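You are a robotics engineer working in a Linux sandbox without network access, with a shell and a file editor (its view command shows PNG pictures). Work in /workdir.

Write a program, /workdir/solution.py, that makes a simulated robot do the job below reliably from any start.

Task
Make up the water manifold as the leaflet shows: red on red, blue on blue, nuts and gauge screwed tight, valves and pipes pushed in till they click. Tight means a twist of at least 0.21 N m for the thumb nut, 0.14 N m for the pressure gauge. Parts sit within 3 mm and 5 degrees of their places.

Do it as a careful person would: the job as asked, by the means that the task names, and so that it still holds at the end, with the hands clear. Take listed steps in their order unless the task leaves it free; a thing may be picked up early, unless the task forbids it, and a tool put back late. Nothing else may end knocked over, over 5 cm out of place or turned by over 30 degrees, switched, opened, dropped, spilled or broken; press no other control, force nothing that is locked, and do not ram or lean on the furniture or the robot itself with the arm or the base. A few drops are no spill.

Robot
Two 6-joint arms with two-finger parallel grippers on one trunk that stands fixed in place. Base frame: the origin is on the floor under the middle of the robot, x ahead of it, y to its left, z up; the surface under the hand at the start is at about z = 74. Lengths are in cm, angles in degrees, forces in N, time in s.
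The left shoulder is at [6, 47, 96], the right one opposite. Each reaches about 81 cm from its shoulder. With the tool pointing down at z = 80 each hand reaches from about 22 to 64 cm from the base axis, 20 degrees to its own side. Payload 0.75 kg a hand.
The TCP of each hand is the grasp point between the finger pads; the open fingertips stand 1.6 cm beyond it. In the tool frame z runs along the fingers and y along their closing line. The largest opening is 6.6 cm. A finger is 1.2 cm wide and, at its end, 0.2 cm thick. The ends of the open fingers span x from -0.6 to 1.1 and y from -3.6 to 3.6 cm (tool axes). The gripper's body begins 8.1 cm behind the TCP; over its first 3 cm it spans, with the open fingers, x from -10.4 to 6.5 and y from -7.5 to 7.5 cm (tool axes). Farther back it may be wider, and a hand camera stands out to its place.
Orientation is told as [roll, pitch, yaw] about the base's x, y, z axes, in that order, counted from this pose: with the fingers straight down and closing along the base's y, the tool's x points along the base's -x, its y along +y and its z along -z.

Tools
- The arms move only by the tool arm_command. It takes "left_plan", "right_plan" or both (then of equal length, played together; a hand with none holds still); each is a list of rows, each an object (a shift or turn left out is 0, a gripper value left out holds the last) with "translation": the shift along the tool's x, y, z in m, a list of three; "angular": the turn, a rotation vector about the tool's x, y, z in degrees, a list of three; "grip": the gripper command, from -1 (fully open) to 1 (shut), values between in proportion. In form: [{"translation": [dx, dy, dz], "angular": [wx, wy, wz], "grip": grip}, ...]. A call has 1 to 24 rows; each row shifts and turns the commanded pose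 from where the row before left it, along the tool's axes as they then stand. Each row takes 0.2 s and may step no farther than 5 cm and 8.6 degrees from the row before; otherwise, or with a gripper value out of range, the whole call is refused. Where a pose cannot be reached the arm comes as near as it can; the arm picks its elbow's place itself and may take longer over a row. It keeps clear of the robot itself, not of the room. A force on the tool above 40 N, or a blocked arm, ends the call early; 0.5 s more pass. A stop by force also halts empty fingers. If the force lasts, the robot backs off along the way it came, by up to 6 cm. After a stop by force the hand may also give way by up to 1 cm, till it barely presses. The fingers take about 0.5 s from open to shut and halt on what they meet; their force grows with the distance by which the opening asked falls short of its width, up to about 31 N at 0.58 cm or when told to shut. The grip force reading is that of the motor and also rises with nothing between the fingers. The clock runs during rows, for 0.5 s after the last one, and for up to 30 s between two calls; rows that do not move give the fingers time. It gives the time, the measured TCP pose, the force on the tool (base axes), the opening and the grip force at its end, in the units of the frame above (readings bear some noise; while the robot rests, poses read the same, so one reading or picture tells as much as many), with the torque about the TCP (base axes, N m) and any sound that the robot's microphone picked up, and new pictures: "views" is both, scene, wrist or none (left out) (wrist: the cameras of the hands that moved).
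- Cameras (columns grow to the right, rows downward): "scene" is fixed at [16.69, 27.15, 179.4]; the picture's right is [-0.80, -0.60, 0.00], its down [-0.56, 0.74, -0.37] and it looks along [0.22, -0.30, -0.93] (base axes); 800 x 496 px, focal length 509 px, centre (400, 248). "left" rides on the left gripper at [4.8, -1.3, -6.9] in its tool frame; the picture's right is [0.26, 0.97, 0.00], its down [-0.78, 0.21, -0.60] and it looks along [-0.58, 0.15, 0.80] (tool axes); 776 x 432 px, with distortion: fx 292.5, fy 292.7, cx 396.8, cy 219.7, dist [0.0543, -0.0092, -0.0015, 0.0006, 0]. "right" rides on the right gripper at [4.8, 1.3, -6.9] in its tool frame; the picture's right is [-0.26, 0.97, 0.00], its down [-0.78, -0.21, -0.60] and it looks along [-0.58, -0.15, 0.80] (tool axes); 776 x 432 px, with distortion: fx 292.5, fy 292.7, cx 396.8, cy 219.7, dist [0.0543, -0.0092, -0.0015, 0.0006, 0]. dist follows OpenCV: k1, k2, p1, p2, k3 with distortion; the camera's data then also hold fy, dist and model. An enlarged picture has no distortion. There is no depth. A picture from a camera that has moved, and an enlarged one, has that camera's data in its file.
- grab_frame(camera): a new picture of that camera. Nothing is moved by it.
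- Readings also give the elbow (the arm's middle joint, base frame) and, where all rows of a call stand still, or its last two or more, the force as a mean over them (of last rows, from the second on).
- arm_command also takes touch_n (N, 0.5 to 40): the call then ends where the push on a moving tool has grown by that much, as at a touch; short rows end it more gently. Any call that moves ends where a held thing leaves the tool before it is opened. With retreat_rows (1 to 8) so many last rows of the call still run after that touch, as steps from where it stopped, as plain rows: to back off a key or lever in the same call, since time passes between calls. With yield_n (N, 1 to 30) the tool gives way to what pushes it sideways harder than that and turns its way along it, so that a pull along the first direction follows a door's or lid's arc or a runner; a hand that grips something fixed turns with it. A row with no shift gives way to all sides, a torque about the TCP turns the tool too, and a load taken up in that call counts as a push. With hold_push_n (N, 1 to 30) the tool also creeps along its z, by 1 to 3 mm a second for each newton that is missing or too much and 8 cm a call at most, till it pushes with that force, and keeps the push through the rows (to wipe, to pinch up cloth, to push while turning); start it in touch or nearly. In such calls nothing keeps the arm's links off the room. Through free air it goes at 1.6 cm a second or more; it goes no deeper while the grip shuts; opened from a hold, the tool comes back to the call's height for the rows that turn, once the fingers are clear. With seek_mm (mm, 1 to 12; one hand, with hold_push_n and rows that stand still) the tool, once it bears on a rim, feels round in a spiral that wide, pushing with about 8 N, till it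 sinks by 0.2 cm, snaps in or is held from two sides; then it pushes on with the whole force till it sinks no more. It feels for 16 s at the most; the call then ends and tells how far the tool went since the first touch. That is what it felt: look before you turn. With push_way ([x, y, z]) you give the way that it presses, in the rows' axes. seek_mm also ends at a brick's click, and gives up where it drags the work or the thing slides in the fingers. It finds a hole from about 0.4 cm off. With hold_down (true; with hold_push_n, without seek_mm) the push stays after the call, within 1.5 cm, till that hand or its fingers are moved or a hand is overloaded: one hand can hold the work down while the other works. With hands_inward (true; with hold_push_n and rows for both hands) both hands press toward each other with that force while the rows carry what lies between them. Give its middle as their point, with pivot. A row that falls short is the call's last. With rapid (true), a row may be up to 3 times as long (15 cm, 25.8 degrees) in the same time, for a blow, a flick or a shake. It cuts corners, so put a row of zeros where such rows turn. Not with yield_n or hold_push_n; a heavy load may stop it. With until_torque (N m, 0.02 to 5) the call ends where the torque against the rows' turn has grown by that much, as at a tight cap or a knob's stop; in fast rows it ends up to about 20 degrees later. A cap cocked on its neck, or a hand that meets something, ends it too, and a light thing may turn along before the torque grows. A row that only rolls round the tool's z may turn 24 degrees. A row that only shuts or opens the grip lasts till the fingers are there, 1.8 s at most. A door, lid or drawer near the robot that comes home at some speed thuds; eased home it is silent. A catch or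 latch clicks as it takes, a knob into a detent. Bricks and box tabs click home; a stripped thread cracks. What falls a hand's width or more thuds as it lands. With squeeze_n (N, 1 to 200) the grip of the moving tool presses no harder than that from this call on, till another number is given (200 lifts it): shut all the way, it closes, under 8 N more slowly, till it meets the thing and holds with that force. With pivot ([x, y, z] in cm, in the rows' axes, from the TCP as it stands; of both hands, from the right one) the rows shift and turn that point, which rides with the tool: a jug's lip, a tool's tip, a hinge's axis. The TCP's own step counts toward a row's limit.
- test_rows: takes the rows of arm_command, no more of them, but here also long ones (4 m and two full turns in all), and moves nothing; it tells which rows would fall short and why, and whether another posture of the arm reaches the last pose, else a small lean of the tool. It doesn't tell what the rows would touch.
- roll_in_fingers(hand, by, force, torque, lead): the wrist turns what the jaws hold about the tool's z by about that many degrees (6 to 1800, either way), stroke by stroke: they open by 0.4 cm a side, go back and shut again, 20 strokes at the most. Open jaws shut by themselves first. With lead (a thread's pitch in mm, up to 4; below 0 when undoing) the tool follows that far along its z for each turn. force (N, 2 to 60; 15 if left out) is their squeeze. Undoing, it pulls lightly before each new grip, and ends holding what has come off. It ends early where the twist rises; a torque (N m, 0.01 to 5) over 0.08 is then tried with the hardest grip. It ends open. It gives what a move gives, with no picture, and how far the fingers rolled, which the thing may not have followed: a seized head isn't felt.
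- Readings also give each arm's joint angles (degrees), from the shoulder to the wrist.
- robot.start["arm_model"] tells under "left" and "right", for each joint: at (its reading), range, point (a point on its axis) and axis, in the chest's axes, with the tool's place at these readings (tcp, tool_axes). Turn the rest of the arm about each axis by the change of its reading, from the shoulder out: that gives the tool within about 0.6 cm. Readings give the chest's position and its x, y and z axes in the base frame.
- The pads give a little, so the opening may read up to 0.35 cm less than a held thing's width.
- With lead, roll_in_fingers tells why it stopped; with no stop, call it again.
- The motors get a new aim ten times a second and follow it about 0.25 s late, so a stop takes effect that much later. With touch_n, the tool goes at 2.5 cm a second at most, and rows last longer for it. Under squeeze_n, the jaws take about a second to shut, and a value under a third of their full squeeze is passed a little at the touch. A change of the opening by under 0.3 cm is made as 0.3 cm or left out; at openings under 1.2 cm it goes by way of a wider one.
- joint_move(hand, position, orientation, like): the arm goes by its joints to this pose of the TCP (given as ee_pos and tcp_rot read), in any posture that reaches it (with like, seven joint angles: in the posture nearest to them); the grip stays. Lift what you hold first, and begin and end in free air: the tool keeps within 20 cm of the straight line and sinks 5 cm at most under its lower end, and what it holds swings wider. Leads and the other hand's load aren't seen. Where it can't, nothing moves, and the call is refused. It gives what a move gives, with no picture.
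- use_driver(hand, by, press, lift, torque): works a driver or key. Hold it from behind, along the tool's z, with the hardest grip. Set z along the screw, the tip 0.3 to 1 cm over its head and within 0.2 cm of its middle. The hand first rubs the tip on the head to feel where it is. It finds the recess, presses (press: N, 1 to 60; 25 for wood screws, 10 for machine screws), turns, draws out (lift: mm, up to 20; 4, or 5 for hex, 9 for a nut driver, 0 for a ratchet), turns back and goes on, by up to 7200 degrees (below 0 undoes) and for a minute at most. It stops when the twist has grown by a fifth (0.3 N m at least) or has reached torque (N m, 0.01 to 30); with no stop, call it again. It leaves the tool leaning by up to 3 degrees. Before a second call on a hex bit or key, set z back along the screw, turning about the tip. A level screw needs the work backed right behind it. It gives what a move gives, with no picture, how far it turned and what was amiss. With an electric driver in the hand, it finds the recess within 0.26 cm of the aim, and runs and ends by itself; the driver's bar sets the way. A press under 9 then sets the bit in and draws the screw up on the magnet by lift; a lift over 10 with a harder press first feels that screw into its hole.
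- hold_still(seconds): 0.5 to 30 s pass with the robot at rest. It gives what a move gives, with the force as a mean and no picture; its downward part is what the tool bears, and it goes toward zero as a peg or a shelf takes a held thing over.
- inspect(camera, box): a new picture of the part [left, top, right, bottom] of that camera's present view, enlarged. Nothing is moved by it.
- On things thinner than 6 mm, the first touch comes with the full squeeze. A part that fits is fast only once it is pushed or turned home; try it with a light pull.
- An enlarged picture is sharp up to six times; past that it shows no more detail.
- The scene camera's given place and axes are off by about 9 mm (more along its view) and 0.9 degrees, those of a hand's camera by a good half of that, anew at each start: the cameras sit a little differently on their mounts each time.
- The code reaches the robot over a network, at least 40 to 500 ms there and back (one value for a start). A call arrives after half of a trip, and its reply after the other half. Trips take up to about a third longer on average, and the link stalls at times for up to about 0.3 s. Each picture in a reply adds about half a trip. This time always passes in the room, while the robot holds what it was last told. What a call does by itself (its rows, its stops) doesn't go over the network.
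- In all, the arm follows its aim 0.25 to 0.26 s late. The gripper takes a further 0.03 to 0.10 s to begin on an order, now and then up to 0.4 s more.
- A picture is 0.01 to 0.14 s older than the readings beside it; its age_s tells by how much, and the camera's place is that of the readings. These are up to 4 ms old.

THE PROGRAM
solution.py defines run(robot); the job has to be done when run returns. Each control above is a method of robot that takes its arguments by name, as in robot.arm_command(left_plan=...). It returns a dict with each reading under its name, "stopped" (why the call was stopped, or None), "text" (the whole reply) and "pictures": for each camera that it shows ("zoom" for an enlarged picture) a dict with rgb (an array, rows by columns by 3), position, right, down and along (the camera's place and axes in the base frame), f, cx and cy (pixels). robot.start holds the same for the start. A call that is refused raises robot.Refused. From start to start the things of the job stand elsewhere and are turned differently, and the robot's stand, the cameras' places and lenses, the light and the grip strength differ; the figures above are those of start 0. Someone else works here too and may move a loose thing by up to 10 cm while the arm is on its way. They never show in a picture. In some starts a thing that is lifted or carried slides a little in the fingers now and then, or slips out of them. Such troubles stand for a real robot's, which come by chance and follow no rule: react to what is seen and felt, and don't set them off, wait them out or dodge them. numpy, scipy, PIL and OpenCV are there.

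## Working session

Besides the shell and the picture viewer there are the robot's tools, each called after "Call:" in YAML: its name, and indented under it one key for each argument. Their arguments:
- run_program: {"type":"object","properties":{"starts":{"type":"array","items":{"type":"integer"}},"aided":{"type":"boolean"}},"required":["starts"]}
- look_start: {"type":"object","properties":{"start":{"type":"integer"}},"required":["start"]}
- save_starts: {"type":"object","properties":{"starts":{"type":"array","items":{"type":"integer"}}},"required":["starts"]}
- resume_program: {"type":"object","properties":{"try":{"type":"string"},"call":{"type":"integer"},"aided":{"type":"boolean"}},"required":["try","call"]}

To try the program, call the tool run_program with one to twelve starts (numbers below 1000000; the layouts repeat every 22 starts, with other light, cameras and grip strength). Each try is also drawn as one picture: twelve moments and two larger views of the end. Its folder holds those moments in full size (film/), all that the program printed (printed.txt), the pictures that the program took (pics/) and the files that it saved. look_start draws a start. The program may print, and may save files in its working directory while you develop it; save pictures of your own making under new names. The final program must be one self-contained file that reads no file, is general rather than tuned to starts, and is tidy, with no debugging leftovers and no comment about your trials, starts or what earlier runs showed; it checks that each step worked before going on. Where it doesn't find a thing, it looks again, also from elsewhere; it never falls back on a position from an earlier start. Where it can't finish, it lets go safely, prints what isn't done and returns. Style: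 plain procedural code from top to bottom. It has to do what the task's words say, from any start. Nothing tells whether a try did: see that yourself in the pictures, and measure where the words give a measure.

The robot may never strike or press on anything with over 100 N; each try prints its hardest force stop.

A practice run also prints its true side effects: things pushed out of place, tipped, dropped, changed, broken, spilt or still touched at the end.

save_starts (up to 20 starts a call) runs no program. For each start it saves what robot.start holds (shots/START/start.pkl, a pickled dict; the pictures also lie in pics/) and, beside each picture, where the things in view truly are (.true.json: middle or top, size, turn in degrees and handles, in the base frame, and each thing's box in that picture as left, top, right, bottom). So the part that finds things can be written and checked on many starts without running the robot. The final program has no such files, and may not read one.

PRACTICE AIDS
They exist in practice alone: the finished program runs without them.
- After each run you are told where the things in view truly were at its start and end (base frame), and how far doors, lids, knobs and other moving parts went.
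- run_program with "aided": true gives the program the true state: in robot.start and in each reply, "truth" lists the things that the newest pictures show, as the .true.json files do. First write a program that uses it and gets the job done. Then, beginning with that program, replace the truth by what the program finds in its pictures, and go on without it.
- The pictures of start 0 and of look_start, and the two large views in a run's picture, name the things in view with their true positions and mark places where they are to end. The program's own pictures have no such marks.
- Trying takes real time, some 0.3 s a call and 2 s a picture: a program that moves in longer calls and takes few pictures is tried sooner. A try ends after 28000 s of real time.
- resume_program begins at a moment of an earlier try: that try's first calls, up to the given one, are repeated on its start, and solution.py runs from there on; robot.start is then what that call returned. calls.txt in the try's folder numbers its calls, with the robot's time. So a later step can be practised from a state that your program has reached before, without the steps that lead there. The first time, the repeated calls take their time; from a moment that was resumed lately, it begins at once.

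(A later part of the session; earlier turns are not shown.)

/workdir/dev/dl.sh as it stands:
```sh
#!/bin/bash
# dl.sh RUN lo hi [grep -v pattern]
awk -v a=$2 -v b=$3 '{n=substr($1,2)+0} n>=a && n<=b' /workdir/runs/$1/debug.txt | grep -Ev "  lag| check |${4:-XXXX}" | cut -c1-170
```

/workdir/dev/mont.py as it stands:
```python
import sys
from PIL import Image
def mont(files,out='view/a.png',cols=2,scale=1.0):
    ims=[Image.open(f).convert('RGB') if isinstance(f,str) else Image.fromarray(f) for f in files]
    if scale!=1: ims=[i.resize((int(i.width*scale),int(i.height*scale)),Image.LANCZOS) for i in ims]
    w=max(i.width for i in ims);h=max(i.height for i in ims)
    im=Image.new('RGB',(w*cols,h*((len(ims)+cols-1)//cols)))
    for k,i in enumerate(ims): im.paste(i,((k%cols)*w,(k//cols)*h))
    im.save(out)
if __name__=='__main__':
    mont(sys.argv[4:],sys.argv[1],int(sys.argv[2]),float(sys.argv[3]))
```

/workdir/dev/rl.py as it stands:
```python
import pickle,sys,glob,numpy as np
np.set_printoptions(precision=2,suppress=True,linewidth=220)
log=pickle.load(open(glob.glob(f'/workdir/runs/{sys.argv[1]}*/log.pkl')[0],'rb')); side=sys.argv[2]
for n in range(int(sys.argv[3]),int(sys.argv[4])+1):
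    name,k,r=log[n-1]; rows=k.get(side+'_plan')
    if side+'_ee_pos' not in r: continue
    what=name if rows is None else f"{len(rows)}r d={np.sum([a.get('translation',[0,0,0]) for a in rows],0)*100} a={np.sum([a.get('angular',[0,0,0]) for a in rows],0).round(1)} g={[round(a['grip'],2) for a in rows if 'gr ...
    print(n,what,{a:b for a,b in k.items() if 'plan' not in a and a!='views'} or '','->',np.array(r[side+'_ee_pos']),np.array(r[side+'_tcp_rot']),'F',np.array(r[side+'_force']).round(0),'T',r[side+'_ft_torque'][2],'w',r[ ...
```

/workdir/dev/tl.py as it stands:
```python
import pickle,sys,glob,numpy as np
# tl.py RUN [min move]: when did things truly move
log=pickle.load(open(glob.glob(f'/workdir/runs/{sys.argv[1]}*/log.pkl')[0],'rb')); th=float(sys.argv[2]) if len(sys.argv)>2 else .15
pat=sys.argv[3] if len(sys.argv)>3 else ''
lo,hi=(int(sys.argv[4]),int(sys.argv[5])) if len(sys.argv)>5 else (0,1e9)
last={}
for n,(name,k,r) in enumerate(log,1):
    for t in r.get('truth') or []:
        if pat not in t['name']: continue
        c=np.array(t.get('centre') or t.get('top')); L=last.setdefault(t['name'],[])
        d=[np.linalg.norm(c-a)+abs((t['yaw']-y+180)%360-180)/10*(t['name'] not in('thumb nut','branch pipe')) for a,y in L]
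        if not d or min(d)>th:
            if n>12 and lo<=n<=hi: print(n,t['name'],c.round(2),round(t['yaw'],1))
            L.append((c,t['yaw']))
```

View /workdir/view/a.png

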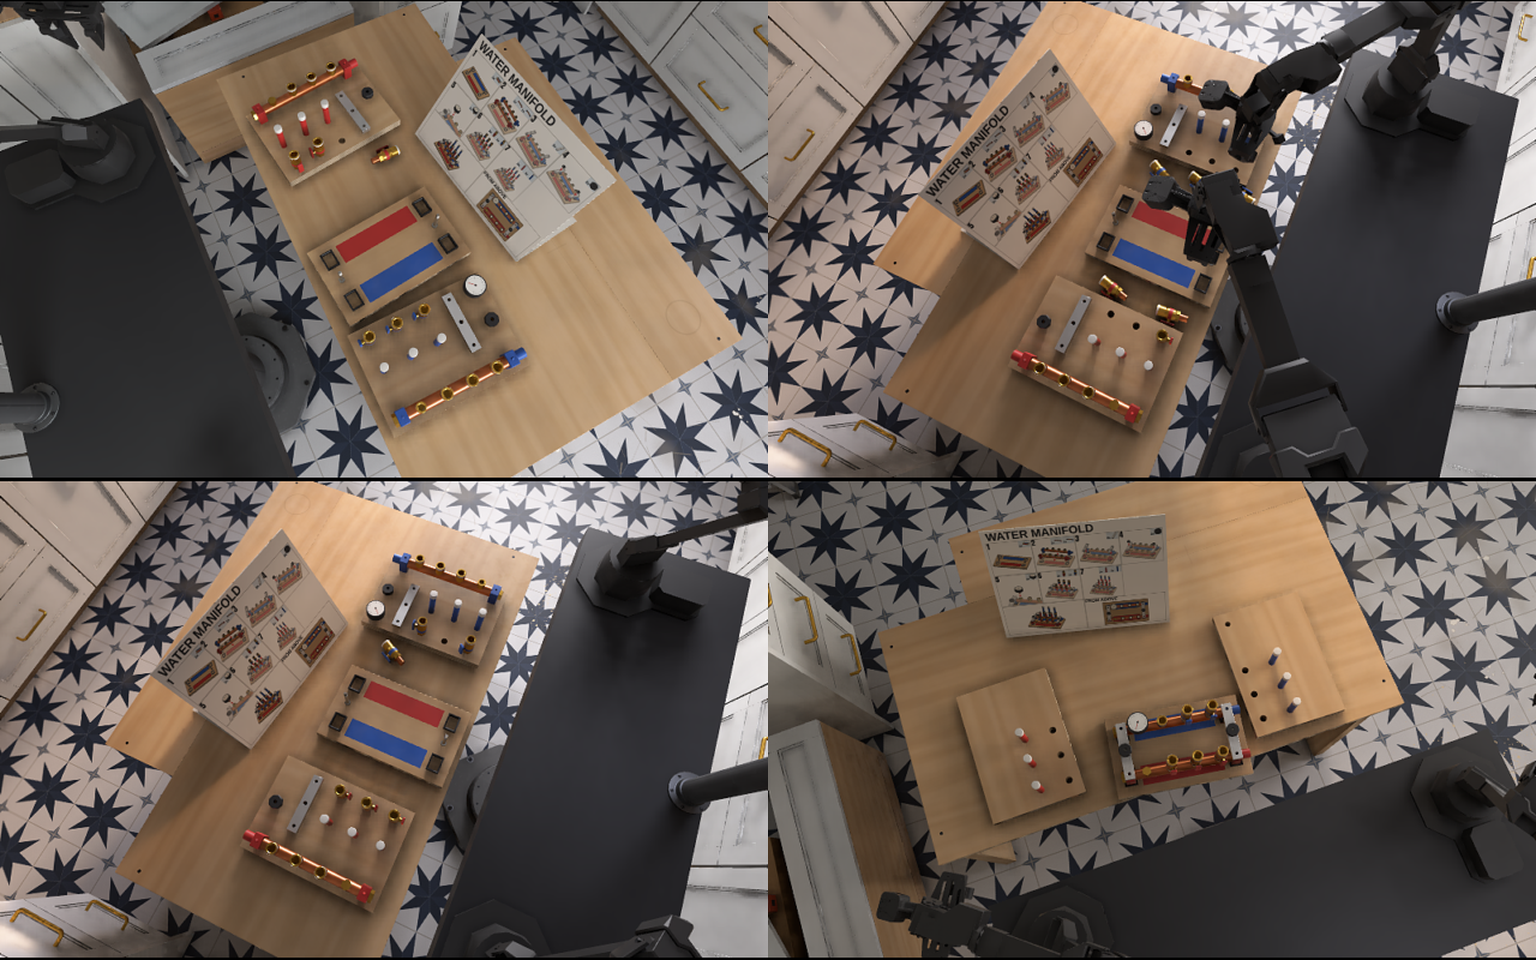

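```bash
cd /workdir && cat dev/t0.py dev/lib2.py | head -70; ls runs/025_start41/state* runs/025_start45/state*; grep '==' runs/025_start50/debug.txt | cut -c1-150 | awk '{n=substr($1,2)+0} n>=440' | grep -v 'survey; lost \[\]' | head -90
```

```text
exec(open('/workdir/dev/lib2.py').read())
if '-v' not in sys.argv: debug=lambda *a:None
say=lambda *a:print(*map(fmt,a))
def load_job(s):
    job=Record(**pickle.load(open(f'/tmp/job{s}.pkl','rb')),robot=None)
    for t in job.things: t.shape=shape_of(t.kind,t.colour)
    for a in job.arms: a.failures,a.target=[],None
    job.seats=make_seats()
    return job
LINE=[]
import sys, pickle, json, glob, time, os
os.chdir('/workdir'); sys.path.insert(0,'/workdir/dev')
from PIL import Image
OFFLINE=1
for n in sorted(glob.glob('src/*.py'))+['dev/aid.py']: exec(compile(open(n).read(), n, 'exec'), globals())
from mont import mont
def truth_of(s):
    tr=json.load(open(f'shots/{s}/pics/000_scene.true.json'))
    return tr if isinstance(tr,list) else [v for v in tr.values() if isinstance(v,list)][0]
class SurveyRobot:
    def __init__(s, n):
        s.d = pickle.load(open(glob.glob(f'runs/*_start{n}/survey.pkl')[-1], 'rb'))
        s.start = dict(pickle.load(open(f'shots/{n % 22}/start.pkl', 'rb')), pictures=dict(pickle.load(open(f'shots/{n % 22}/start.pkl', 'rb'))['pictures'], scene=s.d['scene']), truth=s.d['truth'])
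    def grab_frame(s, camera): return {'pictures': {'scene': s.d['scene']}}
    def inspect(s, camera, box):
        return {'pictures': {'zoom': min(s.d['tiles'], key=lambda t: abs(t[0][0] - box[0]) + abs(t[0][1] - box[1]))[1]}}
def crop(view, im, points, pad=20):
    p = project(view, np.array(points, float)); a = np.maximum(p.min(0) - pad, 0).astype(int); b = (p.max(0) + pad).astype(int)
    return im[a[1]:b[1], a[0]:b[0]]
def sheet(ims, cols, w, h, path='view/a.png'):
    out = np.zeros((-(-len(ims) // cols) * h, cols * w, 3), np.uint8)
    for i, im in enumerate(ims):
        k = min(w / im.shape[1], h / im.shape[0]); im = cv2.resize(im, None, fx=k, fy=k, interpolation=cv2.INTER_AREA if k < 1 else cv2.INTER_CUBIC)[:h, :w]
        out[i // cols * h:i // cols * h + im.shape[0], i % cols * w:i % cols * w + im.shape[1]] = im
    cv2.imwrite(path, out[..., ::-1])
runs/025_start41/state_102.pkl
runs/025_start41/state_112.pkl
runs/025_start41/state_122.pkl
runs/025_start41/state_132.pkl
runs/025_start41/state_142.pkl
runs/025_start41/state_32.pkl
runs/025_start41/state_53.pkl
runs/025_start41/state_72.pkl
runs/025_start41/state_82.pkl
runs/025_start41/state_92.pkl
runs/025_start45/state_115.pkl
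runs/025_start45/state_142.pkl
runs/025_start45/state_173.pkl
runs/025_start45/state_207.pkl
runs/025_start45/state_238.pkl
runs/025_start45/state_266.pkl
runs/025_start45/state_292.pkl
runs/025_start45/state_311.pkl
runs/025_start45/state_32.pkl
runs/025_start45/state_321.pkl
runs/025_start45/state_331.pkl
runs/025_start45/state_341.pkl
runs/025_start45/state_351.pkl
runs/025_start45/state_361.pkl
runs/025_start45/state_371.pkl
runs/025_start45/state_60.pkl
runs/025_start45/state_84.pkl
#467 868s == rested nut [-0.08  0.03  0.92  0.    0.    0.  ]
#467 868s == route nut left 0.57 [37.61 21.58 82.22] lean 0.00
#529 1027s == arm_command stopped: stopped in row 17 (left hand): the torque grew by the amount asked; the commanded pose is now the measured one hear
#539 1037s == put nut True [-0.06 -0.01  0.23 -0.07 -0.04  0.  ]
#539 1037s == route gauge right 62.10 [ 69.37 -20.21  74.  ] lean 40.09
#564 1089s == SETBACK the blue tray is not where it was
#569 1095s == SETBACK the blue tray is not where it was
#590 1116s == route gauge right 39.98 [ 52.99 -29.53  75.88] lean 59.82
#595 1133s == route gauge right 41.69 [ 53.82 -28.12  75.88] lean 62.22
#604 1147s == SETBACK the gauge is not where it was
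#619 1159s == route gauge right 41.19 [ 52.85 -29.31  76.4 ] lean 60.00
#670 1240s == SETBACK the gauge is not where it was
#685 1255s == route gauge left 28.11 [56.03 13.33 74.31] lean 25.33
#720 1318s == rested gauge [ 0.09 -0.05  0.68 -0.01 -0.57 -0.02]
#720 1318s == route gauge left 5.76 [43.21 17.14 81.08] lean 0.60
#747 1378s == arm_command stopped: stopped in row 9 (left hand): the torque grew by the amount asked; the commanded pose is now the measured one heard
#779 1446s == arm_command stopped: stopped in row 20 (left hand): the torque grew by the amount asked; the commanded pose is now the measured one hear
#793 1464s == arm_command stopped: stopped in row 14 (left hand): the torque grew by the amount asked; the commanded pose is now the measured one hear
#800 1470s == put gauge True [-0.15 -0.02  0.15  0.13  0.75  0.01]
#800 1470s == route blue valve right 1.64 [ 49.1  -12.53  74.4 ] lean 20.02
#833 1529s == arm_command stopped: None heard: snap
#838 1535s == put blue valve True [ 0.08 -0.06  0.01  0.05 -0.27  0.75]
#838 1535s == route blue valve right 7.43 [ 42.62 -12.4   74.4 ] lean 29.72
#868 1582s == arm_command stopped: None heard: snap
#873 1588s == put blue valve True [-0.03  0.01 -0.02 -0.1  -0.09  1.19]
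#873 1588s == route red valve left 0.73 [43.75 36.91 74.4 ] lean 9.58
#894 1628s == arm_command stopped: stopped in row 6 (left hand): the held thing left the tool; the commanded pose is now the measured one heard: None
#895 1628s == SETBACK the red valve slipped out of the fingers
#909 1638s == route red valve left 0.90 [50.28 37.17 74.4 ] lean 9.24
#938 1694s == arm_command stopped: None heard: snap
#949 1708s == put red valve True [ 0.16  0.    0.14 -0.61 -0.   -1.18]
#949 1708s == route blue valve left 9.35 [ 36.19 -12.15  74.4 ] lean 38.63
#963 1730s == arm_command stopped: stopped in row 4 (left hand): the held thing left the tool; the commanded pose is now the measured one heard: thud
#963 1730s == SETBACK the blue valve slipped out of the fingers
#978 1742s == survey; lost ['blue valve']
#1006 1923s == SETBACK no blue valve is found
#1016 1923s == survey; lost ['blue valve']
#1043 2102s == SETBACK no blue valve is found
#1053 2102s == survey; lost ['blue valve']
#1080 2288s == route red valve left 1.31 [43.84 37.08 74.4 ] lean 10.62
#1113 2340s == arm_command stopped: None heard: snap
#1120 2349s == put red valve True [ 0.04  0.07  0.13 -0.5  -0.02  2.07]
#1120 2349s == SETBACK no blue valve is found
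#1135 2362s == survey; lost ['blue valve']
#1163 2549s == SETBACK no blue valve is found
#1173 2549s == survey; lost ['blue valve']
#1201 2735s == SETBACK no blue valve is found
#1211 2735s == survey; lost ['blue valve']
#1240 2916s == route red valve left 1.06 [37.36 37.06 74.4 ] lean 9.88
#1268 2961s == arm_command stopped: None heard: snap
#1275 2971s == put red valve True [ 0.05  0.1   0.14 -0.64  0.05 -2.28]
#1275 2971s == SETBACK no blue valve is found
#1290 2984s == survey; lost ['blue valve']
#1318 3170s == SETBACK no blue valve is found
#1328 3170s == survey; lost ['blue valve']
#1356 3345s == SETBACK no blue valve is found
#1366 3345s == survey; lost ['blue valve']
#1393 3514s == SETBACK no blue valve is found
#1403 3514s == survey; lost ['blue valve']
#1431 3694s == SETBACK no blue valve is found
#1441 3694s == survey; lost ['blue valve']
#1469 3866s == SETBACK no blue valve is found
#1479 3866s == survey; lost ['blue valve']
#1507 4046s == SETBACK no blue valve is found
#1517 4046s == survey; lost ['blue valve']
#1545 4230s == SETBACK no blue valve is found
#1555 4230s == survey; lost ['blue valve']
#1583 4410s == SETBACK no blue valve is found
```

```bash
cd /workdir && dev/dl.sh 025_start50 949 966 'look |settle'; python dev/rl.py 025_start50 left 958 968 -j | cut -c1-200; python dev/tl.py 025_start50 0.8 valve 950 1600 | head -20; dev/dl.sh 025_start50 539 604 'settle' | head -70; grep -v '^Trying' runs/025_start50/printed.txt | tail -5
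```

```text
#949 1708s   focus board 578 0.92 [ 0.06  0.01  0.    0.    0.   -0.01]
#949 1708s   focus valve 88 0.81 [-0.02 -0.16  0.14  0.08  0.62 -1.17]
#949 1708s == put red valve True [ 0.16  0.    0.14 -0.61 -0.   -1.18]
#949 1708s == route blue valve left 9.35 [ 36.19 -12.15  74.4 ] lean 38.63
#952 1715s   focus valve 180 0.93 [ 0.   -0.31  0.   -0.66 -0.73 -0.14]
#955 1719s   focus valve 294 0.85 [-0.02  0.16  0.    0.62 -0.31  1.94]
#960 1724s gripped 2.49 [-0.01  0.1  -0.02  0.1   0.03  0.26]
#962 1727s held 298 0.84 [ 0.    0.02 -0.04  3.15 -2.61  3.07]
#963 1730s == arm_command stopped: stopped in row 4 (left hand): the held thing left the tool; the commanded pose is now the measured one heard: thud
#963 1730s == SETBACK the blue valve slipped out of the fingers
958 2r d=[-1.75  0.2  -1.83] a=[ 0.3 -1.4 -0.5] g=[]  -> [ 38.63 -12.67  81.29] [  1.3 -37.9 -44.1] F [ 10. -26.  -8.] T -0.03 w 3.84 J [ 65.4  57.    0.   53.1 -24.   36.8  36.8]
959 2r d=[-0.53 -0.11 -0.33] a=[ 0.2 -0.5 -0.3] g=[]  -> [ 38.64 -12.67  81.59] [  1.3 -38.  -44.1] F [ 1. -4. -7.] T -0.14 w 3.84 J [ 65.4  56.7   0.   53.1 -23.9  37.   36.6]
960 1r d=[-0.  0.  0.] a=[-0. -0. -0.] g=[1.0] {'squeeze_n': 200} -> [ 38.68 -12.63  81.61] [  1.1 -38.  -43.6] F [ 1. -2. -2.] T -0.09 w 2.49 J [ 65.4  56.7   0.   53.1 -24.2  37.1  37.3]
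961 6r d=[-2.17 -0.12 -3.05] a=[ 0.1  0.2 -0. ] g=[]  -> [ 38.45 -12.57  84.83] [  1.5 -37.5 -43.7] F [ -2.   5. -10.] T -0.16 w 2.48 J [ 65.6  53.8   0.   52.  -22.3  41.4  34.8]
962 1r d=[ 0. -0. -0.] a=[-0.  0. -0.] g=[]  -> [ 38.45 -12.57  84.84] [  1.5 -37.5 -43.7] F [-2.  5. -9.] T -0.11 w 2.48 J [ 65.6  53.8   0.   52.  -22.2  41.4  34.8]
963 19r d=[  7.33  21.   -11.62] a=[2.6 2.9 3.6] g=[]  -> [ 38.21 -12.75  92.18] [  1.  -37.6 -43.7] F [  6. -17.   4.] T 0.11 w 0.0 J [ 65.9  49.6   0.   45.9 -18.6  50.8  30. ]
964 2r d=[-0.  0.  0.] a=[ 0.  0. -0.] g=[]  -> [ 38.21 -12.75  92.18] [  1.1 -37.7 -43.7] F [  8. -16.   4.] T 0.12 w 0.0 J [ 65.9  49.6   0.   45.9 -18.6  50.8  30. ]
965 1r d=[-0.  0.  0.] a=[ 0.  0. -0.] g=[1.0]  -> [ 38.21 -12.75  92.18] [  1.1 -37.7 -43.7] F [  6. -16.   3.] T 0.13 w 0.0 J [ 65.9  49.6   0.   45.9 -18.6  50.8  30. ]
966 7r d=[-2.54  0.52 -4.9 ] a=[ 0.3 -0.9 -0.3] g=[]  -> [ 37.77 -11.69  95.38] [  1.6 -36.5 -44. ] F [ 1. -3. -7.] T -0.08 w 0.0 J [ 65.8  46.1   0.   45.9 -17.5  55.3  28.1]
967 24r d=[ 2.6  59.72 -9.93] a=[-27.   20.5 -45.4] g=[]  -> [ 49.59  44.42 105.89] [  1.  -18.4   9.9] F [16. -1.  4.] T -0.01 w 0.0 J [ 6.1  3.3  0.  88.1 -6.3 71.3 17.2]
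968 16r d=[19.54 32.61  2.56] a=[ -5.9  19.2 -49.5] g=[]  -> [ 18.35  61.5  100.68] [-2.3  0.3 60.2] F [7. 7. 3.] T 0.02 w 0.0 J [-52.  -31.7   0.  129.4   2.4  82.3   7.8]
961 shutoff valve [ 37.8 -13.5  81.4] -94.0
963 shutoff valve [  2.  -16.5   8.4] -69.0
981 shutoff valve [42.7 -0.9 83.8] -97.0
1098 shutoff valve [32.6  6.9 89.2] -97.0
1100 shutoff valve [32.7  6.7 87.1] -97.0
1104 shutoff valve [32.7  6.4 86.3] -97.0
1111 shutoff valve [32.6  6.3 85.1] -99.0
1112 shutoff valve [32.6  6.3 84.2] -99.0
1255 shutoff valve [33.7 12.6 88.7] -97.0
1257 shutoff valve [33.5 12.5 87.3] -97.0
1261 shutoff valve [33.6 12.5 86.3] -98.0
1266 shutoff valve [33.5 12.  85.1] -97.0
1268 shutoff valve [33.5 12.  83.8] -98.0
#539 1037s look 794 0.94 [ 0.03 -0.    0.    0.11 -0.02 -0.09]
#539 1037s   focus board 419 0.95 [-0.06 -0.02  0.   -0.    0.   -0.18]
#539 1037s   focus nut 79 0.97 [-0.   -0.06  0.23  0.03 -0.08 -0.  ]
#539 1037s == put nut True [-0.06 -0.01  0.23 -0.07 -0.04  0.  ]
#539 1037s == route gauge right 62.10 [ 69.37 -20.21  74.  ] lean 40.09
#545 1059s look 363 0.99 [-0.    0.1  -0.13  0.17 -0.04 -0.17]
#545 1059s   focus gauge 204 1.00 [ 0.16  0.05  0.   -0.05 -0.24 -0.  ]
#550 1064s look 362 0.98 [ 0.06  0.03 -0.03  0.06 -0.08 -0.12]
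#550 1064s   focus gauge 240 1.00 [ 0.06 -0.01  0.    0.03 -0.04 -0.  ]
#554 1068s look 333 0.98 [ 0.03  0.03  0.03  0.06 -0.1   0.  ]
#554 1068s   focus gauge 240 1.00 [ 0.04 -0.02  0.   -0.04  0.01 -0.  ]
#557 1072s gripped 4.83 [ 0.16  0.1   0.09  0.03 -0.22  0.24]
#559 1074s look 109 0.94 [ 0.03  0.01  0.01  0.   -0.05 -0.04]
#559 1074s held 210 1.00 [ 0.09  0.03  0.02  0.49  0.41 -0.53]
#563 1088s look 138 1.00 [ 0.02 -0.01 -0.01 -0.16  0.02 -0.24]
#563 1088s   focus tray 0 0.00 [ 0.  0. -0.  0.  0. -0.]
#564 1089s look 142 1.00 [-0.   -0.01  0.   -0.04  0.03 -0.07]
#564 1089s   focus tray 0 0.00 [-0.  0.  0. -0. -0. -0.]
#564 1089s == SETBACK the blue tray is not where it was
#568 1094s look 108 0.99 [-0.04  0.07  0.   -0.06 -0.   -0.01]
#568 1094s   focus tray 0 0.00 [-0.  0.  0.  0. -0. -0.]
#569 1095s look 109 1.00 [-0.03  0.04  0.   -0.05 -0.02  0.02]
#569 1095s   focus tray 0 0.00 [-0.  0.  0.  0. -0. -0.]
#569 1095s == SETBACK the blue tray is not where it was
#574 1104s lower to -0.50 at 0.13 [ 0.08  0.15  0.63  0.49 -0.22  0.03] [-0.08  2.27 -0.05 -0.23 -0.66 -0.18]
#590 1116s == survey; lost []
#590 1116s == route gauge right 39.98 [ 52.99 -29.53  75.88] lean 59.82
#594 1132s look 964 0.78 [-0.09  0.23  0.   -0.23 -0.14 -0.03]
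#594 1132s   focus gauge 118 0.42 [ 0.7   1.    0.    0.06 -2.5   0.2 ]
#595 1133s look 963 0.80 [-0.03  0.12  0.01 -0.05 -0.01  0.02]
#595 1133s   focus gauge 121 0.54 [ 0.82  1.41  0.01  2.05 -3.81  0.05]
#595 1133s == route gauge right 41.69 [ 53.82 -28.12  75.88] lean 62.22
#598 1140s look 891 0.79 [-0.04  0.09 -0.01  0.   -0.02  0.07]
#598 1140s   focus gauge 116 0.50 [ 0.05  0.1   0.   -0.44 -0.54  0.  ]
#599 1142s look 890 0.78 [-0.02  0.05  0.   -0.01  0.    0.01]
#599 1142s   focus gauge 117 0.50 [-0.   -0.01  0.   -0.43 -0.49 -0.01]
#603 1146s look 684 0.68 [ 0.01  0.03 -0.01 -0.03 -0.04 -0.08]
#603 1146s   focus gauge 105 0.23 [-0.24 -0.18 -0.    0.56  0.44 -0.02]
#604 1147s look 693 0.68 [-0.    0.03 -0.03  0.05  0.05 -0.01]
#604 1147s   focus gauge 114 0.35 [ 0.68  1.83 -0.   -0.11  0.1   0.02]
#604 1147s == SETBACK the gauge is not where it was
Not done: blue valve, red pipe, red pipe, red pipe, blue pipe, blue pipe, blue pipe
cpu 1881 20 setbacks: #564 the blue tray is not where it was; #569 the blue tray is not where it was; #604 the gauge is not where it was; #670 the gauge is not where it was; #895 the red valve slipped out of the fingers
```

```bash
cd /workdir && dev/dl.sh 025_start50 590 590 | grep trial; dev/dl.sh 025_start50 605 722 'settle|look |aim|focus board|focus header' | head -70; python dev/mont.py view/a.png 3 0.66 runs/025_start50/v0{545,563,594,603,623,657,669}.jpg; ls runs/025_start50/v06[0-9]*.jpg | tr '\n' ' ' | sed 's/runs.025_start50.//g'
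```

```text
#619 1159s trial gauge True None 14.91 22.44 1.00 [ 52.85 -29.31  76.4 ] [-0. -0.  1.]
#619 1159s == survey; lost []
#619 1159s == route gauge right 41.19 [ 52.85 -29.31  76.4 ] lean 60.00
#623 1177s   focus gauge 130 0.91 [-0.02 -0.13  0.    0.02 -0.41 -0.07]
#628 1182s   focus gauge 169 0.99 [-0.06  0.05 -0.   -0.05  0.53 -0.  ]
#630 1186s   focus gauge 149 0.73 [-0.09 -0.14  0.    0.53 -0.92 -0.06]
#635 1191s gripped 4.86 [-0.06  0.07 -0.06 -0.07  0.23 -0.07]
#638 1194s held 136 0.75 [-0.02  0.01 -0.14  0.62 -3.24 -0.06]
#641 1203s held 135 0.90 [-0.01  0.01  0.02  0.1   0.01 -0.02]
#644 1206s held 127 0.92 [-0.    0.    0.01  0.01  0.11  0.04]
#648 1210s held 131 0.92 [ 0.   -0.    0.   -0.04  0.02  0.04]
#653 1216s held 120 0.90 [ 0.1   0.01 -0.01  0.11  2.28  0.4 ]
#658 1221s held 137 0.92 [ 0.04  0.   -0.02 -0.04  0.69  0.18]
#662 1226s lower to 0.00 at 0.74 [ 0.    0.27  0.74  0.56 -0.4   0.62] [ 0.25  1.99 -0.04 -2.56 -0.11  2.88]
#663 1227s held 130 0.90 [-0.03  0.    0.    0.13 -0.43 -0.01]
#663 1227s sunk 0.05
#664 1232s wiggle to 0.00 at 0.43 [ 0.17  0.08  0.43  0.17 -0.31  0.27] [ 0.37  1.78 -0.03 -1.47  0.37  1.82]
#665 1233s held 142 0.94 [-0.   -0.01  0.05  2.91 12.62  2.62]
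#665 1233s sunk 0.34
#669 1239s   focus gauge 131 0.02 [ 0.15 -0.3  -0.01  0.07  0.02 -0.17]
#670 1240s   focus gauge 197 0.18 [ 0.28  2.36  0.91  4.47 -2.2   1.03]
#670 1240s == SETBACK the gauge is not where it was
#685 1255s trial gauge True None 15.18 20.90 0.95 [56.03 13.33 74.31] [-0.08  0.67  0.74]
#685 1255s == survey; lost []
#685 1255s == route gauge left 28.11 [56.03 13.33 74.31] lean 25.33
#689 1275s   focus gauge 226 1.00 [-0.15  0.01  0.18  6.48 -0.36  1.93]
#694 1281s   focus gauge 240 1.00 [ 0.01  0.01  0.01  0.31 -0.04  0.05]
#697 1285s   focus gauge 245 1.00 [ 0.01  0.02  0.    0.66 -0.16  0.05]
#702 1291s gripped 4.83 [ 0.17 -0.15  0.12 -0.23 -0.05  0.03]
#705 1294s held 213 1.00 [-0.01 -0.03  0.12 -0.29 -0.22 -0.19]
#707 1300s held 211 0.98 [ 0.   -0.   -0.01 -0.1  -0.08 -0.2 ]
#709 1302s held 206 0.98 [-0.    0.    0.   -0.07 -0.1  -0.14]
#710 1304s held 207 0.98 [ 0.   -0.   -0.   -0.04 -0.03 -0.07]
#714 1308s held 209 0.98 [ 0.   -0.    0.    0.03  0.09  0.03]
#715 1310s lower to 0.00 at 0.62 [ 0.08  0.06  0.61 -0.47  0.12 -0.03] [-0.25  1.72  0.16  0.01 -0.97  0.44]
#716 1311s held 209 0.96 [-0.    0.    0.   -0.01 -0.74  0.06]
#716 1311s sunk 0.16
#720 1318s   focus gauge 237 1.00 [ 0.08  0.06  0.09  0.52 -0.23 -0.02]
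#720 1318s == rested gauge [ 0.09 -0.05  0.68 -0.01 -0.57 -0.02]
#720 1318s == route gauge left 5.76 [43.21 17.14 81.08] lean 0.60
v0603.jpg v0604.jpg v0623.jpg v0628.jpg v0630.jpg v0638.jpg v0641.jpg v0644.jpg v0648.jpg v0653.jpg v0658.jpg v0663.jpg v0665.jpg v0669.jpg v0670.jpg v0689.jpg v0694.jpg v0697.jpg Traceback (most recent call last):
  File "/workdir/dev/mont.py", line 11, in <module>
    mont(sys.argv[4:],sys.argv[1],int(sys.argv[2]),float(sys.argv[3]))
    ~~~~^^^^^^^^^^^^^^^^^^^^^^^^^^^^^^^^^^^^^^^^^^^^^^^^^^^^^^^^^^^^^^
  File "/workdir/dev/mont.py", line 4, in mont
    ims=[Image.open(f).convert('RGB') if isinstance(f,str) else Image.fromarray(f) for f in files]
         ~~~~~~~~~~^^^
    fp = builtins.open(filename, "rb")
FileNotFoundError: [Errno 2] No such file or directory: 'runs/025_start50/v0657.jpg'
```

```bash
cd /workdir && python dev/mont.py view/a.png 3 0.66 runs/025_start50/v0{545,563,594,623,658,665}.jpg; for s in 33 34 36 37 38 39 40 44 50; do echo "-- $s"; grep -B2 -A0 -E 'sunk|pull rose' runs/025_start$s/debug.txt | grep -E 'held|sunk|pull' | awk '{printf "%s ", ($3=="held" ? $1" tilt "$(NF-1) : $3" "$NF" |")}'; echo; grep -E 'route (gauge|nut)' runs/025_start$s/debug.txt | awk '{printf "%s %s %s %s lean %s; ", $1,$5,$6,$7,$NF}'; echo; done
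```

```text
-- 33
#268 tilt 0.15 sunk 0.52 | #356 tilt 0.22 sunk 0.48 | #453 tilt -6.49 sunk 0.21 | 
#236 nut left 5.80 lean 0.00; #327 nut right 1.34 lean 0.00; #429 gauge right 16.35 lean 29.61; #473 gauge left 31.69 lean 27.84; 
-- 34
#323 tilt -0.72 sunk 0.58 | #427 tilt -0.16 sunk 0.41 | #533 tilt -0.09 sunk 0.42 | 
#294 nut right 15.35 lean 20.00; #327 nut right 0.57 lean 0.00; #400 nut left 15.28 lean 20.00; #431 nut left 0.57 lean 0.00; #502 gauge right 27.01 lean 50.04; #537 gauge left 0.29 lean 0.60; 
-- 36
#301 tilt 0.7 sunk 0.57 | #393 tilt 0. sunk 0.60 | #494 tilt 0. sunk 0.17 | 
#278 nut left 3.74 lean 0.00; #367 nut right 5.32 lean 0.00; #462 gauge right 17.10 lean 40.01; #498 gauge left 0.44 lean 0.16; 
-- 37
#282 tilt -0. sunk 0.55 | 
#253 nut right 16.37 lean 30.00; #286 nut right 1.82 lean 0.00; #356 nut left 15.21 lean 10.00; #378 nut left 19.79 lean 16.47; 
-- 38
#272 tilt 1.57 sunk 0.55 | #369 tilt 0.88 sunk -0.06 | #371 tilt 0.57 sunk -0.04 | pull 1.08 | #380 tilt 0.47 sunk 0.49 | #471 tilt -1.46 sunk 0.34 | 
#249 nut right 15.26 lean 20.00; #276 nut right 0.57 lean 0.00; #345 nut left 3.27 lean 0.00; #441 gauge right 26.80 lean 50.06; #475 gauge left 0.29 lean 0.40; 
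-- 39
#291 tilt -0.12 sunk 0.77 | #340 tilt -0.14 sunk 0.52 | #465 tilt 0.37 sunk 0.44 | #583 tilt -0.53 sunk 0.52 | 
#237 nut right 15.33 lean 20.00; #259 nut right 26.89 lean 31.13; #269 nut right 18.86 lean 12.75; #311 nut left 3.40 lean 0.00; #400 nut right 99.72 lean 5.24; #428 nut left 21.38 lean 36.82; #469 nut left 0.59 lean 0.00; #550 gauge right 36.06 lean 59.54; #587 gauge left 0.29 lean 0.67; 
-- 40
#332 tilt -0. sunk 0.48 | #423 tilt 1.42 sunk 0.02 | #425 tilt 2.4 sunk 0.01 | pull 0.92 | #435 tilt 1.94 sunk 0.57 | #558 tilt 0.87 sunk 0.42 | 
#285 nut left 15.17 lean 10.00; #307 nut left 1.58 lean 0.00; #395 nut right 15.38 lean 20.00; #439 nut right 0.57 lean 0.00; #526 gauge right 26.27 lean 40.05; #562 gauge left 3.32 lean 0.92; 
-- 44
#219 tilt 0.12 sunk 0.50 | #321 tilt 0.01 sunk 0.57 | #409 tilt 0.02 sunk 0.31 | 
#193 nut left 4.47 lean 0.00; #298 nut right 0.62 lean 0.00; #384 gauge right 15.90 lean 29.99; #413 gauge left 40.90 lean 9.81; #439 gauge left 40.76 lean 9.43; #452 gauge left 40.76 lean 9.37; #465 gauge left 40.59 lean 9.43; #476 gauge left 40.66 lean 9.28; #488 gauge left 40.65 lean 9.44; #500 gauge left 10.07 lean 0.63; #504 gauge left 9.82 lean 0.21; 
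-- 50
#340 tilt -0. sunk -0.07 | #342 tilt 0.07 sunk 0.48 | #453 tilt 0.41 sunk 0.01 | #455 tilt 0.32 sunk 0.00 | pull 0.84 | #461 tilt -0.22 sunk 0.02 | #463 tilt -0. sunk 0.58 | #663 tilt -0.43 sunk 0.05 | #665 tilt 12.62 sunk 0.34 | #716 tilt -0.74 sunk 0.16 | 
#313 nut right 16.26 lean 30.00; #346 nut right 0.57 lean 0.00; #425 nut left 15.30 lean 20.00; #467 nut left 0.57 lean 0.00; #539 gauge right 62.10 lean 40.09; #590 gauge right 39.98 lean 59.82; #595 gauge right 41.69 lean 62.22; #619 gauge right 41.19 lean 60.00; #685 gauge left 28.11 lean 25.33; #720 gauge left 5.76 lean 0.60; 
```

View /workdir/view/a.png

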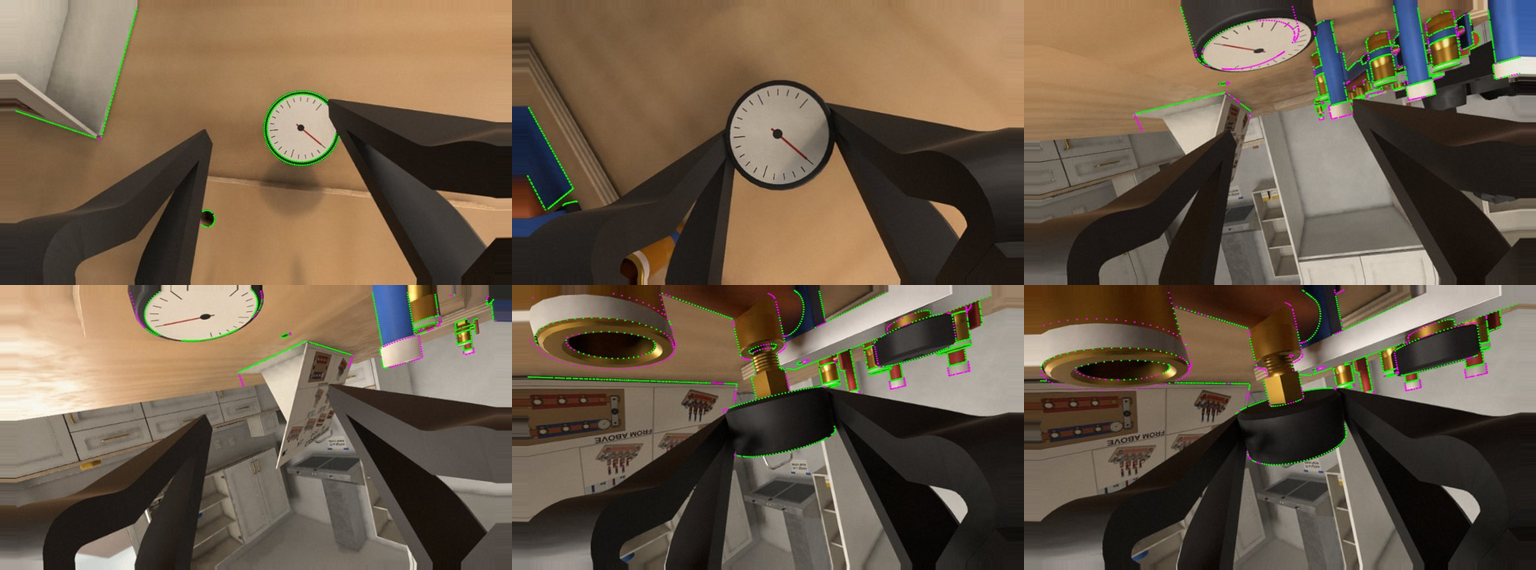

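```bash
cd /workdir && grep 'slide?' runs/025_start44/debug.txt | tail -2; dev/dl.sh 025_start44 680 697 'settle|look |aim|focus board|focus header'; dev/dl.sh 025_start44 830 843 'settle|look |aim|focus board|focus header';  dev/dl.sh 025_start44 844 862 'settle|look |aim|focus board|focus header'; echo; dev/dl.sh 025_start38 600 612 'settle|look |aim|focus board|focus header' | tail -12; dev/dl.sh 025_start39 715 724 'settle|look |aim|focus board|focus header'| tail; dev/dl.sh 025_start40 695 706 'settle|look |aim|focus board|focus header' | tail -12
```

```text
#32 67s == slide? [38.74  0.29] -88.29 here 56.79 ('right', 2, 51, array([33.13, -2.29]), -100)
#52 122s == slide? [33.87 -2.49] -100.99 here 45.25 None
#681 1383s held 164 0.86 [ 0.   -0.   -0.    0.04  0.08 -0.04]
#686 1389s held 165 0.87 [-0.01 -0.    0.01  0.25 -0.1  -0.22]
#688 1392s lower to 1.20 at 1.96 [ 0.24 -0.09  0.76 -0.55 -0.27  0.07] [-0.1   1.66  1.13 -0.09 -0.57 -0.35]
#689 1397s wiggle to 1.20 at 1.51 [ 0.26  0.03  0.31 -0.36 -0.3   0.28] [-0.13 -0.93  0.58 -0.2  -0.08  0.04]
#690 1399s press 3 [ 0.19  0.03  0.68 -0.47 -0.3   0.03] [-0.29  2.63  0.78 -0.35 -0.19 -0.26] [-1.4, 9.1, 10.3] 2.48
#691 1400s press 9 [ 0.19 -0.01  0.57 -0.4  -0.41 -0.03] [-0.13  3.98  0.8  -0.85  0.52 -0.11] [-1.7, 2.9, 18.5] 2.48
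#692 1402s == arm_command stopped: None heard: snap
#692 1402s press 15 [-0.26  0.08 -0.6   0.66  0.4   0.17] [ 0.07  4.3   1.74 -0.75  0.51  0.19] [0.2, -2.5, 21.8] 2.45
#694 1404s held 185 0.84 [ 0.14  0.01 -0.58  0.16  2.44 -0.11]
#694 1404s swivel 0.55 0.06
#697 1408s   focus valve 79 0.92 [-0.06  0.01  0.06 -0.08 -0.35 -7.38]
#697 1408s == put red valve True [-0.   -0.06  0.06  0.41  0.07 -7.38]
#697 1408s == SETBACK the red valve is not home
#830 1635s == arm_command stopped: None heard: snap
#830 1635s press 9 [ 0.12 -0.02  0.04  0.02 -0.05  0.09] [ 0.18  3.39  1.41 -0.19  0.98  0.31] [7.9, 10.3, 25.2] 1.43
#834 1640s   focus pipe 149 0.91 [ 0.07  0.07  0.03 -0.83  0.48  0.39]
#834 1640s == put blue pipe True [ 0.09 -0.03  0.03  0.04  0.96  0.38]
#834 1640s == route blue pipe right 0.80 [ 31.62 -32.57  74.3 ] lean 10.70
#837 1650s   focus pipe 50 0.94 [ 0.1  -0.4  -0.    0.34  0.04  0.02]
#839 1652s   focus pipe 51 0.98 [-0.06  0.07 -0.   -0.16 -0.06  0.03]
#842 1656s   focus pipe 86 0.00 [ 0.01 -0.09 -0.    0.22 -0.18  0.07]
#843 1658s   focus pipe 86 0.00 [ 0.01 -0.06 -0.    0.26 -0.29  0.09]
#843 1658s == SETBACK the blue pipe is not where it was
#857 1667s trial blue pipe True tray 7.10 8.36 0.97 [ 31.67 -32.33  74.3 ] [ 0. -0.  1.]
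#857 1667s == survey; lost []
#857 1667s == route blue pipe right 1.07 [ 38.07 -32.52  74.3 ] lean 10.24
#860 1681s   focus pipe 71 0.00 [ 0.38 -0.64  0.    0.41  0.09 -0.  ]
#861 1682s   focus pipe 69 0.00 [ 0.4  -0.65  0.    0.63  0.01 -0.04]
#861 1682s == SETBACK the blue pipe is not where it was

#600 1347s held 262 0.94 [ 0.01  0.   -0.02 -0.03  0.01 -0.21]
#600 1347s swivel 0.41 0.22
#603 1352s   focus valve 141 0.82 [-0.18  0.01  0.17 -0.55  0.91 -0.52]
#603 1352s == put blue valve True [ 0.03 -0.18  0.17 -0.74 -0.76 -0.53]
#603 1352s == route blue valve right 6.87 [ 34.32 -16.98  74.4 ] lean 28.78
#607 1363s   focus valve 53 0.75 [-0.02 -0.04 -0.    0.01 -0.22  0.55]
#609 1366s   focus valve 57 0.81 [-0.03 -0.01  0.   -0.26  0.06 -1.12]
#611 1370s   focus valve 150 0.45 [-0.03  0.    0.   -0.06 -0.03 -1.24]
#612 1372s   focus valve 146 0.45 [-0.05 -0.02  0.   -0.16  0.04 -1.04]
#612 1372s == SETBACK the blue valve is not where it was
#717 1394s held 174 0.72 [ 0.01  0.    0.01  0.06  0.35 -0.26]
#718 1396s lower to 1.20 at 1.46 [ 0.11  0.04  0.26  0.16 -0.15 -0.13] [ 0.14  1.44  0.65  0.15 -0.37 -0.06]
#719 1398s press 3 [ 0.09  0.23  0.62  0.67 -0.23  0.27] [ 0.08  2.43  1.16 -0.48 -0.02  0.4 ] [3.6, 4.4, 14.5] 3.73
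#720 1399s press 9 [-0.03  0.01  0.28  0.12  0.18  0.39] [ 0.16  3.93  1.49 -0.8   1.06  0.76] [0.8, 2.6, 18.1] 3.73
#721 1400s press 15 [-0.07  0.    0.19  0.04  0.36  0.3 ] [ 0.19  5.49  2.04 -1.    1.84  0.5 ] [6.4, 7.1, 26.3] 3.73
#722 1402s == arm_command stopped: None heard: snap
#722 1402s press 21 [-0.19 -1.17 -2.25 -2.96  2.78 -0.91] [ 0.68  5.41  1.96 -0.6   1.48 -0.89] [0.6, -2.0, 29.9] 3.30
#724 1405s held 171 0.07 [ 0.08  0.    0.1   0.52 -1.85 -0.77]
#724 1405s held 146 0.19 [-1.37 -0.06  0.87 -0.79  7.94  0.43]
#724 1405s == SETBACK the blue valve is not seen in the hand
#695 1352s press 15 [-0.46 -0.39 -0.66 -1.66  0.71  0.28] [-0.36  5.27  1.41  0.55  1.01 -0.08] [-1.3, -1.5, 27.2] 2.33
#696 1353s press 21 [-0.62 -0.54 -0.76 -2.14  1.22  0.26] [-0.33  6.89  1.94  0.41  1.08  0.34] [-5.4, -4.4, 34.6] 2.33
#697 1354s == arm_command stopped: stopped in row 3 (right hand): the force on the tool passed its limit at 40 N (the readings are from after the stop); the commanded pos
#697 1354s press 27 [-0.62 -0.66 -0.74 -2.2   1.42 -0.1 ] [0. 0. 0. 0. 0. 0.] [7.6, 10.9, 4.0] 2.33
#699 1356s held 159 0.53 [-0.22 -0.07 -0.39 -0.21 -1.32 -0.15]
#699 1356s swivel -0.13 -0.45
#705 1364s   focus valve 45 0.11 [ 0.04  0.05 -0.04 -0.19  0.26 -0.02]
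#706 1366s   focus valve 60 0.22 [ 0.53  0.25 -0.35 -1.24  2.63 -0.03]
#706 1366s == SETBACK the blue valve is not where it was
```

```bash
cd /workdir && python dev/mont.py view/a.png 3 0.66 runs/025_start44/v0{694,697,842,860}.jpg runs/025_start38/v0611.jpg runs/025_start39/v0{717,724}.jpg runs/025_start40/v0{699,705}.jpg; dev/dl.sh 025_start40 686 706 'settle|look |aim|focus board|focus header' | head -12; grep -E 'force on the tool' runs/025_start40/debug.txt | cut -c1-60 | tr '\n' ' '; dev/dl.sh 025_start44 842 843; dev/dl.sh 025_start44 860 861
```

```text
#687 1341s held 134 0.61 [-0.    0.01 -0.02 -0.7  -1.43  1.93]
#692 1348s lower to 1.20 at 0.67 [-0.13 -0.21 -0.53 -0.36  0.15 -0.09] [-0.02  1.38 -0.36  0.04  0.27 -0.03]
#693 1349s press 3 [ 0.05 -0.1   0.08 -0.23 -0.   -0.06] [ 0.14  2.24 -0.08  0.26 -0.24  0.06] [-11.8, -17.1, 6.8] 2.33
#694 1350s press 9 [ 0.07  0.01  0.04 -0.23 -0.28  0.06] [ 0.03  3.74  1.61  0.58  1.15 -0.1 ] [8.3, 10.4, 21.6] 2.33
#695 1352s press 15 [-0.46 -0.39 -0.66 -1.66  0.71  0.28] [-0.36  5.27  1.41  0.55  1.01 -0.08] [-1.3, -1.5, 27.2] 2.33
#696 1353s press 21 [-0.62 -0.54 -0.76 -2.14  1.22  0.26] [-0.33  6.89  1.94  0.41  1.08  0.34] [-5.4, -4.4, 34.6] 2.33
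#697 1354s == arm_command stopped: stopped in row 3 (right hand): the force on the tool passed its limit at 40 N (the readings are from after the stop); the commanded pos
#697 1354s press 27 [-0.62 -0.66 -0.74 -2.2   1.42 -0.1 ] [0. 0. 0. 0. 0. 0.] [7.6, 10.9, 4.0] 2.33
#699 1356s held 159 0.53 [-0.22 -0.07 -0.39 -0.21 -1.32 -0.15]
#699 1356s swivel -0.13 -0.45
#705 1364s   focus valve 45 0.11 [ 0.04  0.05 -0.04 -0.19  0.26 -0.02]
#706 1366s   focus valve 60 0.22 [ 0.53  0.25 -0.35 -1.24  2.63 -0.03]
#697 1354s == arm_command stopped: stopped in row 3 (right h #728 1412s == arm_command stopped: stopped in row 4 (left ha #731 1416s == arm_command stopped: stopped in row 3 (left ha #733 1419s == arm_command stopped: stopped in row 4 (left ha #754 1454s == arm_command stopped: stopped in row 2 (left ha #756 1456s == arm_command stopped: stopped in row 2 (left ha #842 1656s look 258 0.36 [0. 0. 0. 0. 0. 0.]
#842 1656s   focus pipe 86 0.00 [ 0.01 -0.09 -0.    0.22 -0.18  0.07]
#843 1658s look 257 0.37 [0. 0. 0. 0. 0. 0.]
#843 1658s   focus pipe 86 0.00 [ 0.01 -0.06 -0.    0.26 -0.29  0.09]
#843 1658s == SETBACK the blue pipe is not where it was
#860 1681s look 246 0.33 [0. 0. 0. 0. 0. 0.]
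#860 1681s   focus pipe 71 0.00 [ 0.38 -0.64  0.    0.41  0.09 -0.  ]
#861 1682s look 242 0.32 [0. 0. 0. 0. 0. 0.]
#861 1682s   focus pipe 69 0.00 [ 0.4  -0.65  0.    0.63  0.01 -0.04]
#861 1682s == SETBACK the blue pipe is not where it was
```

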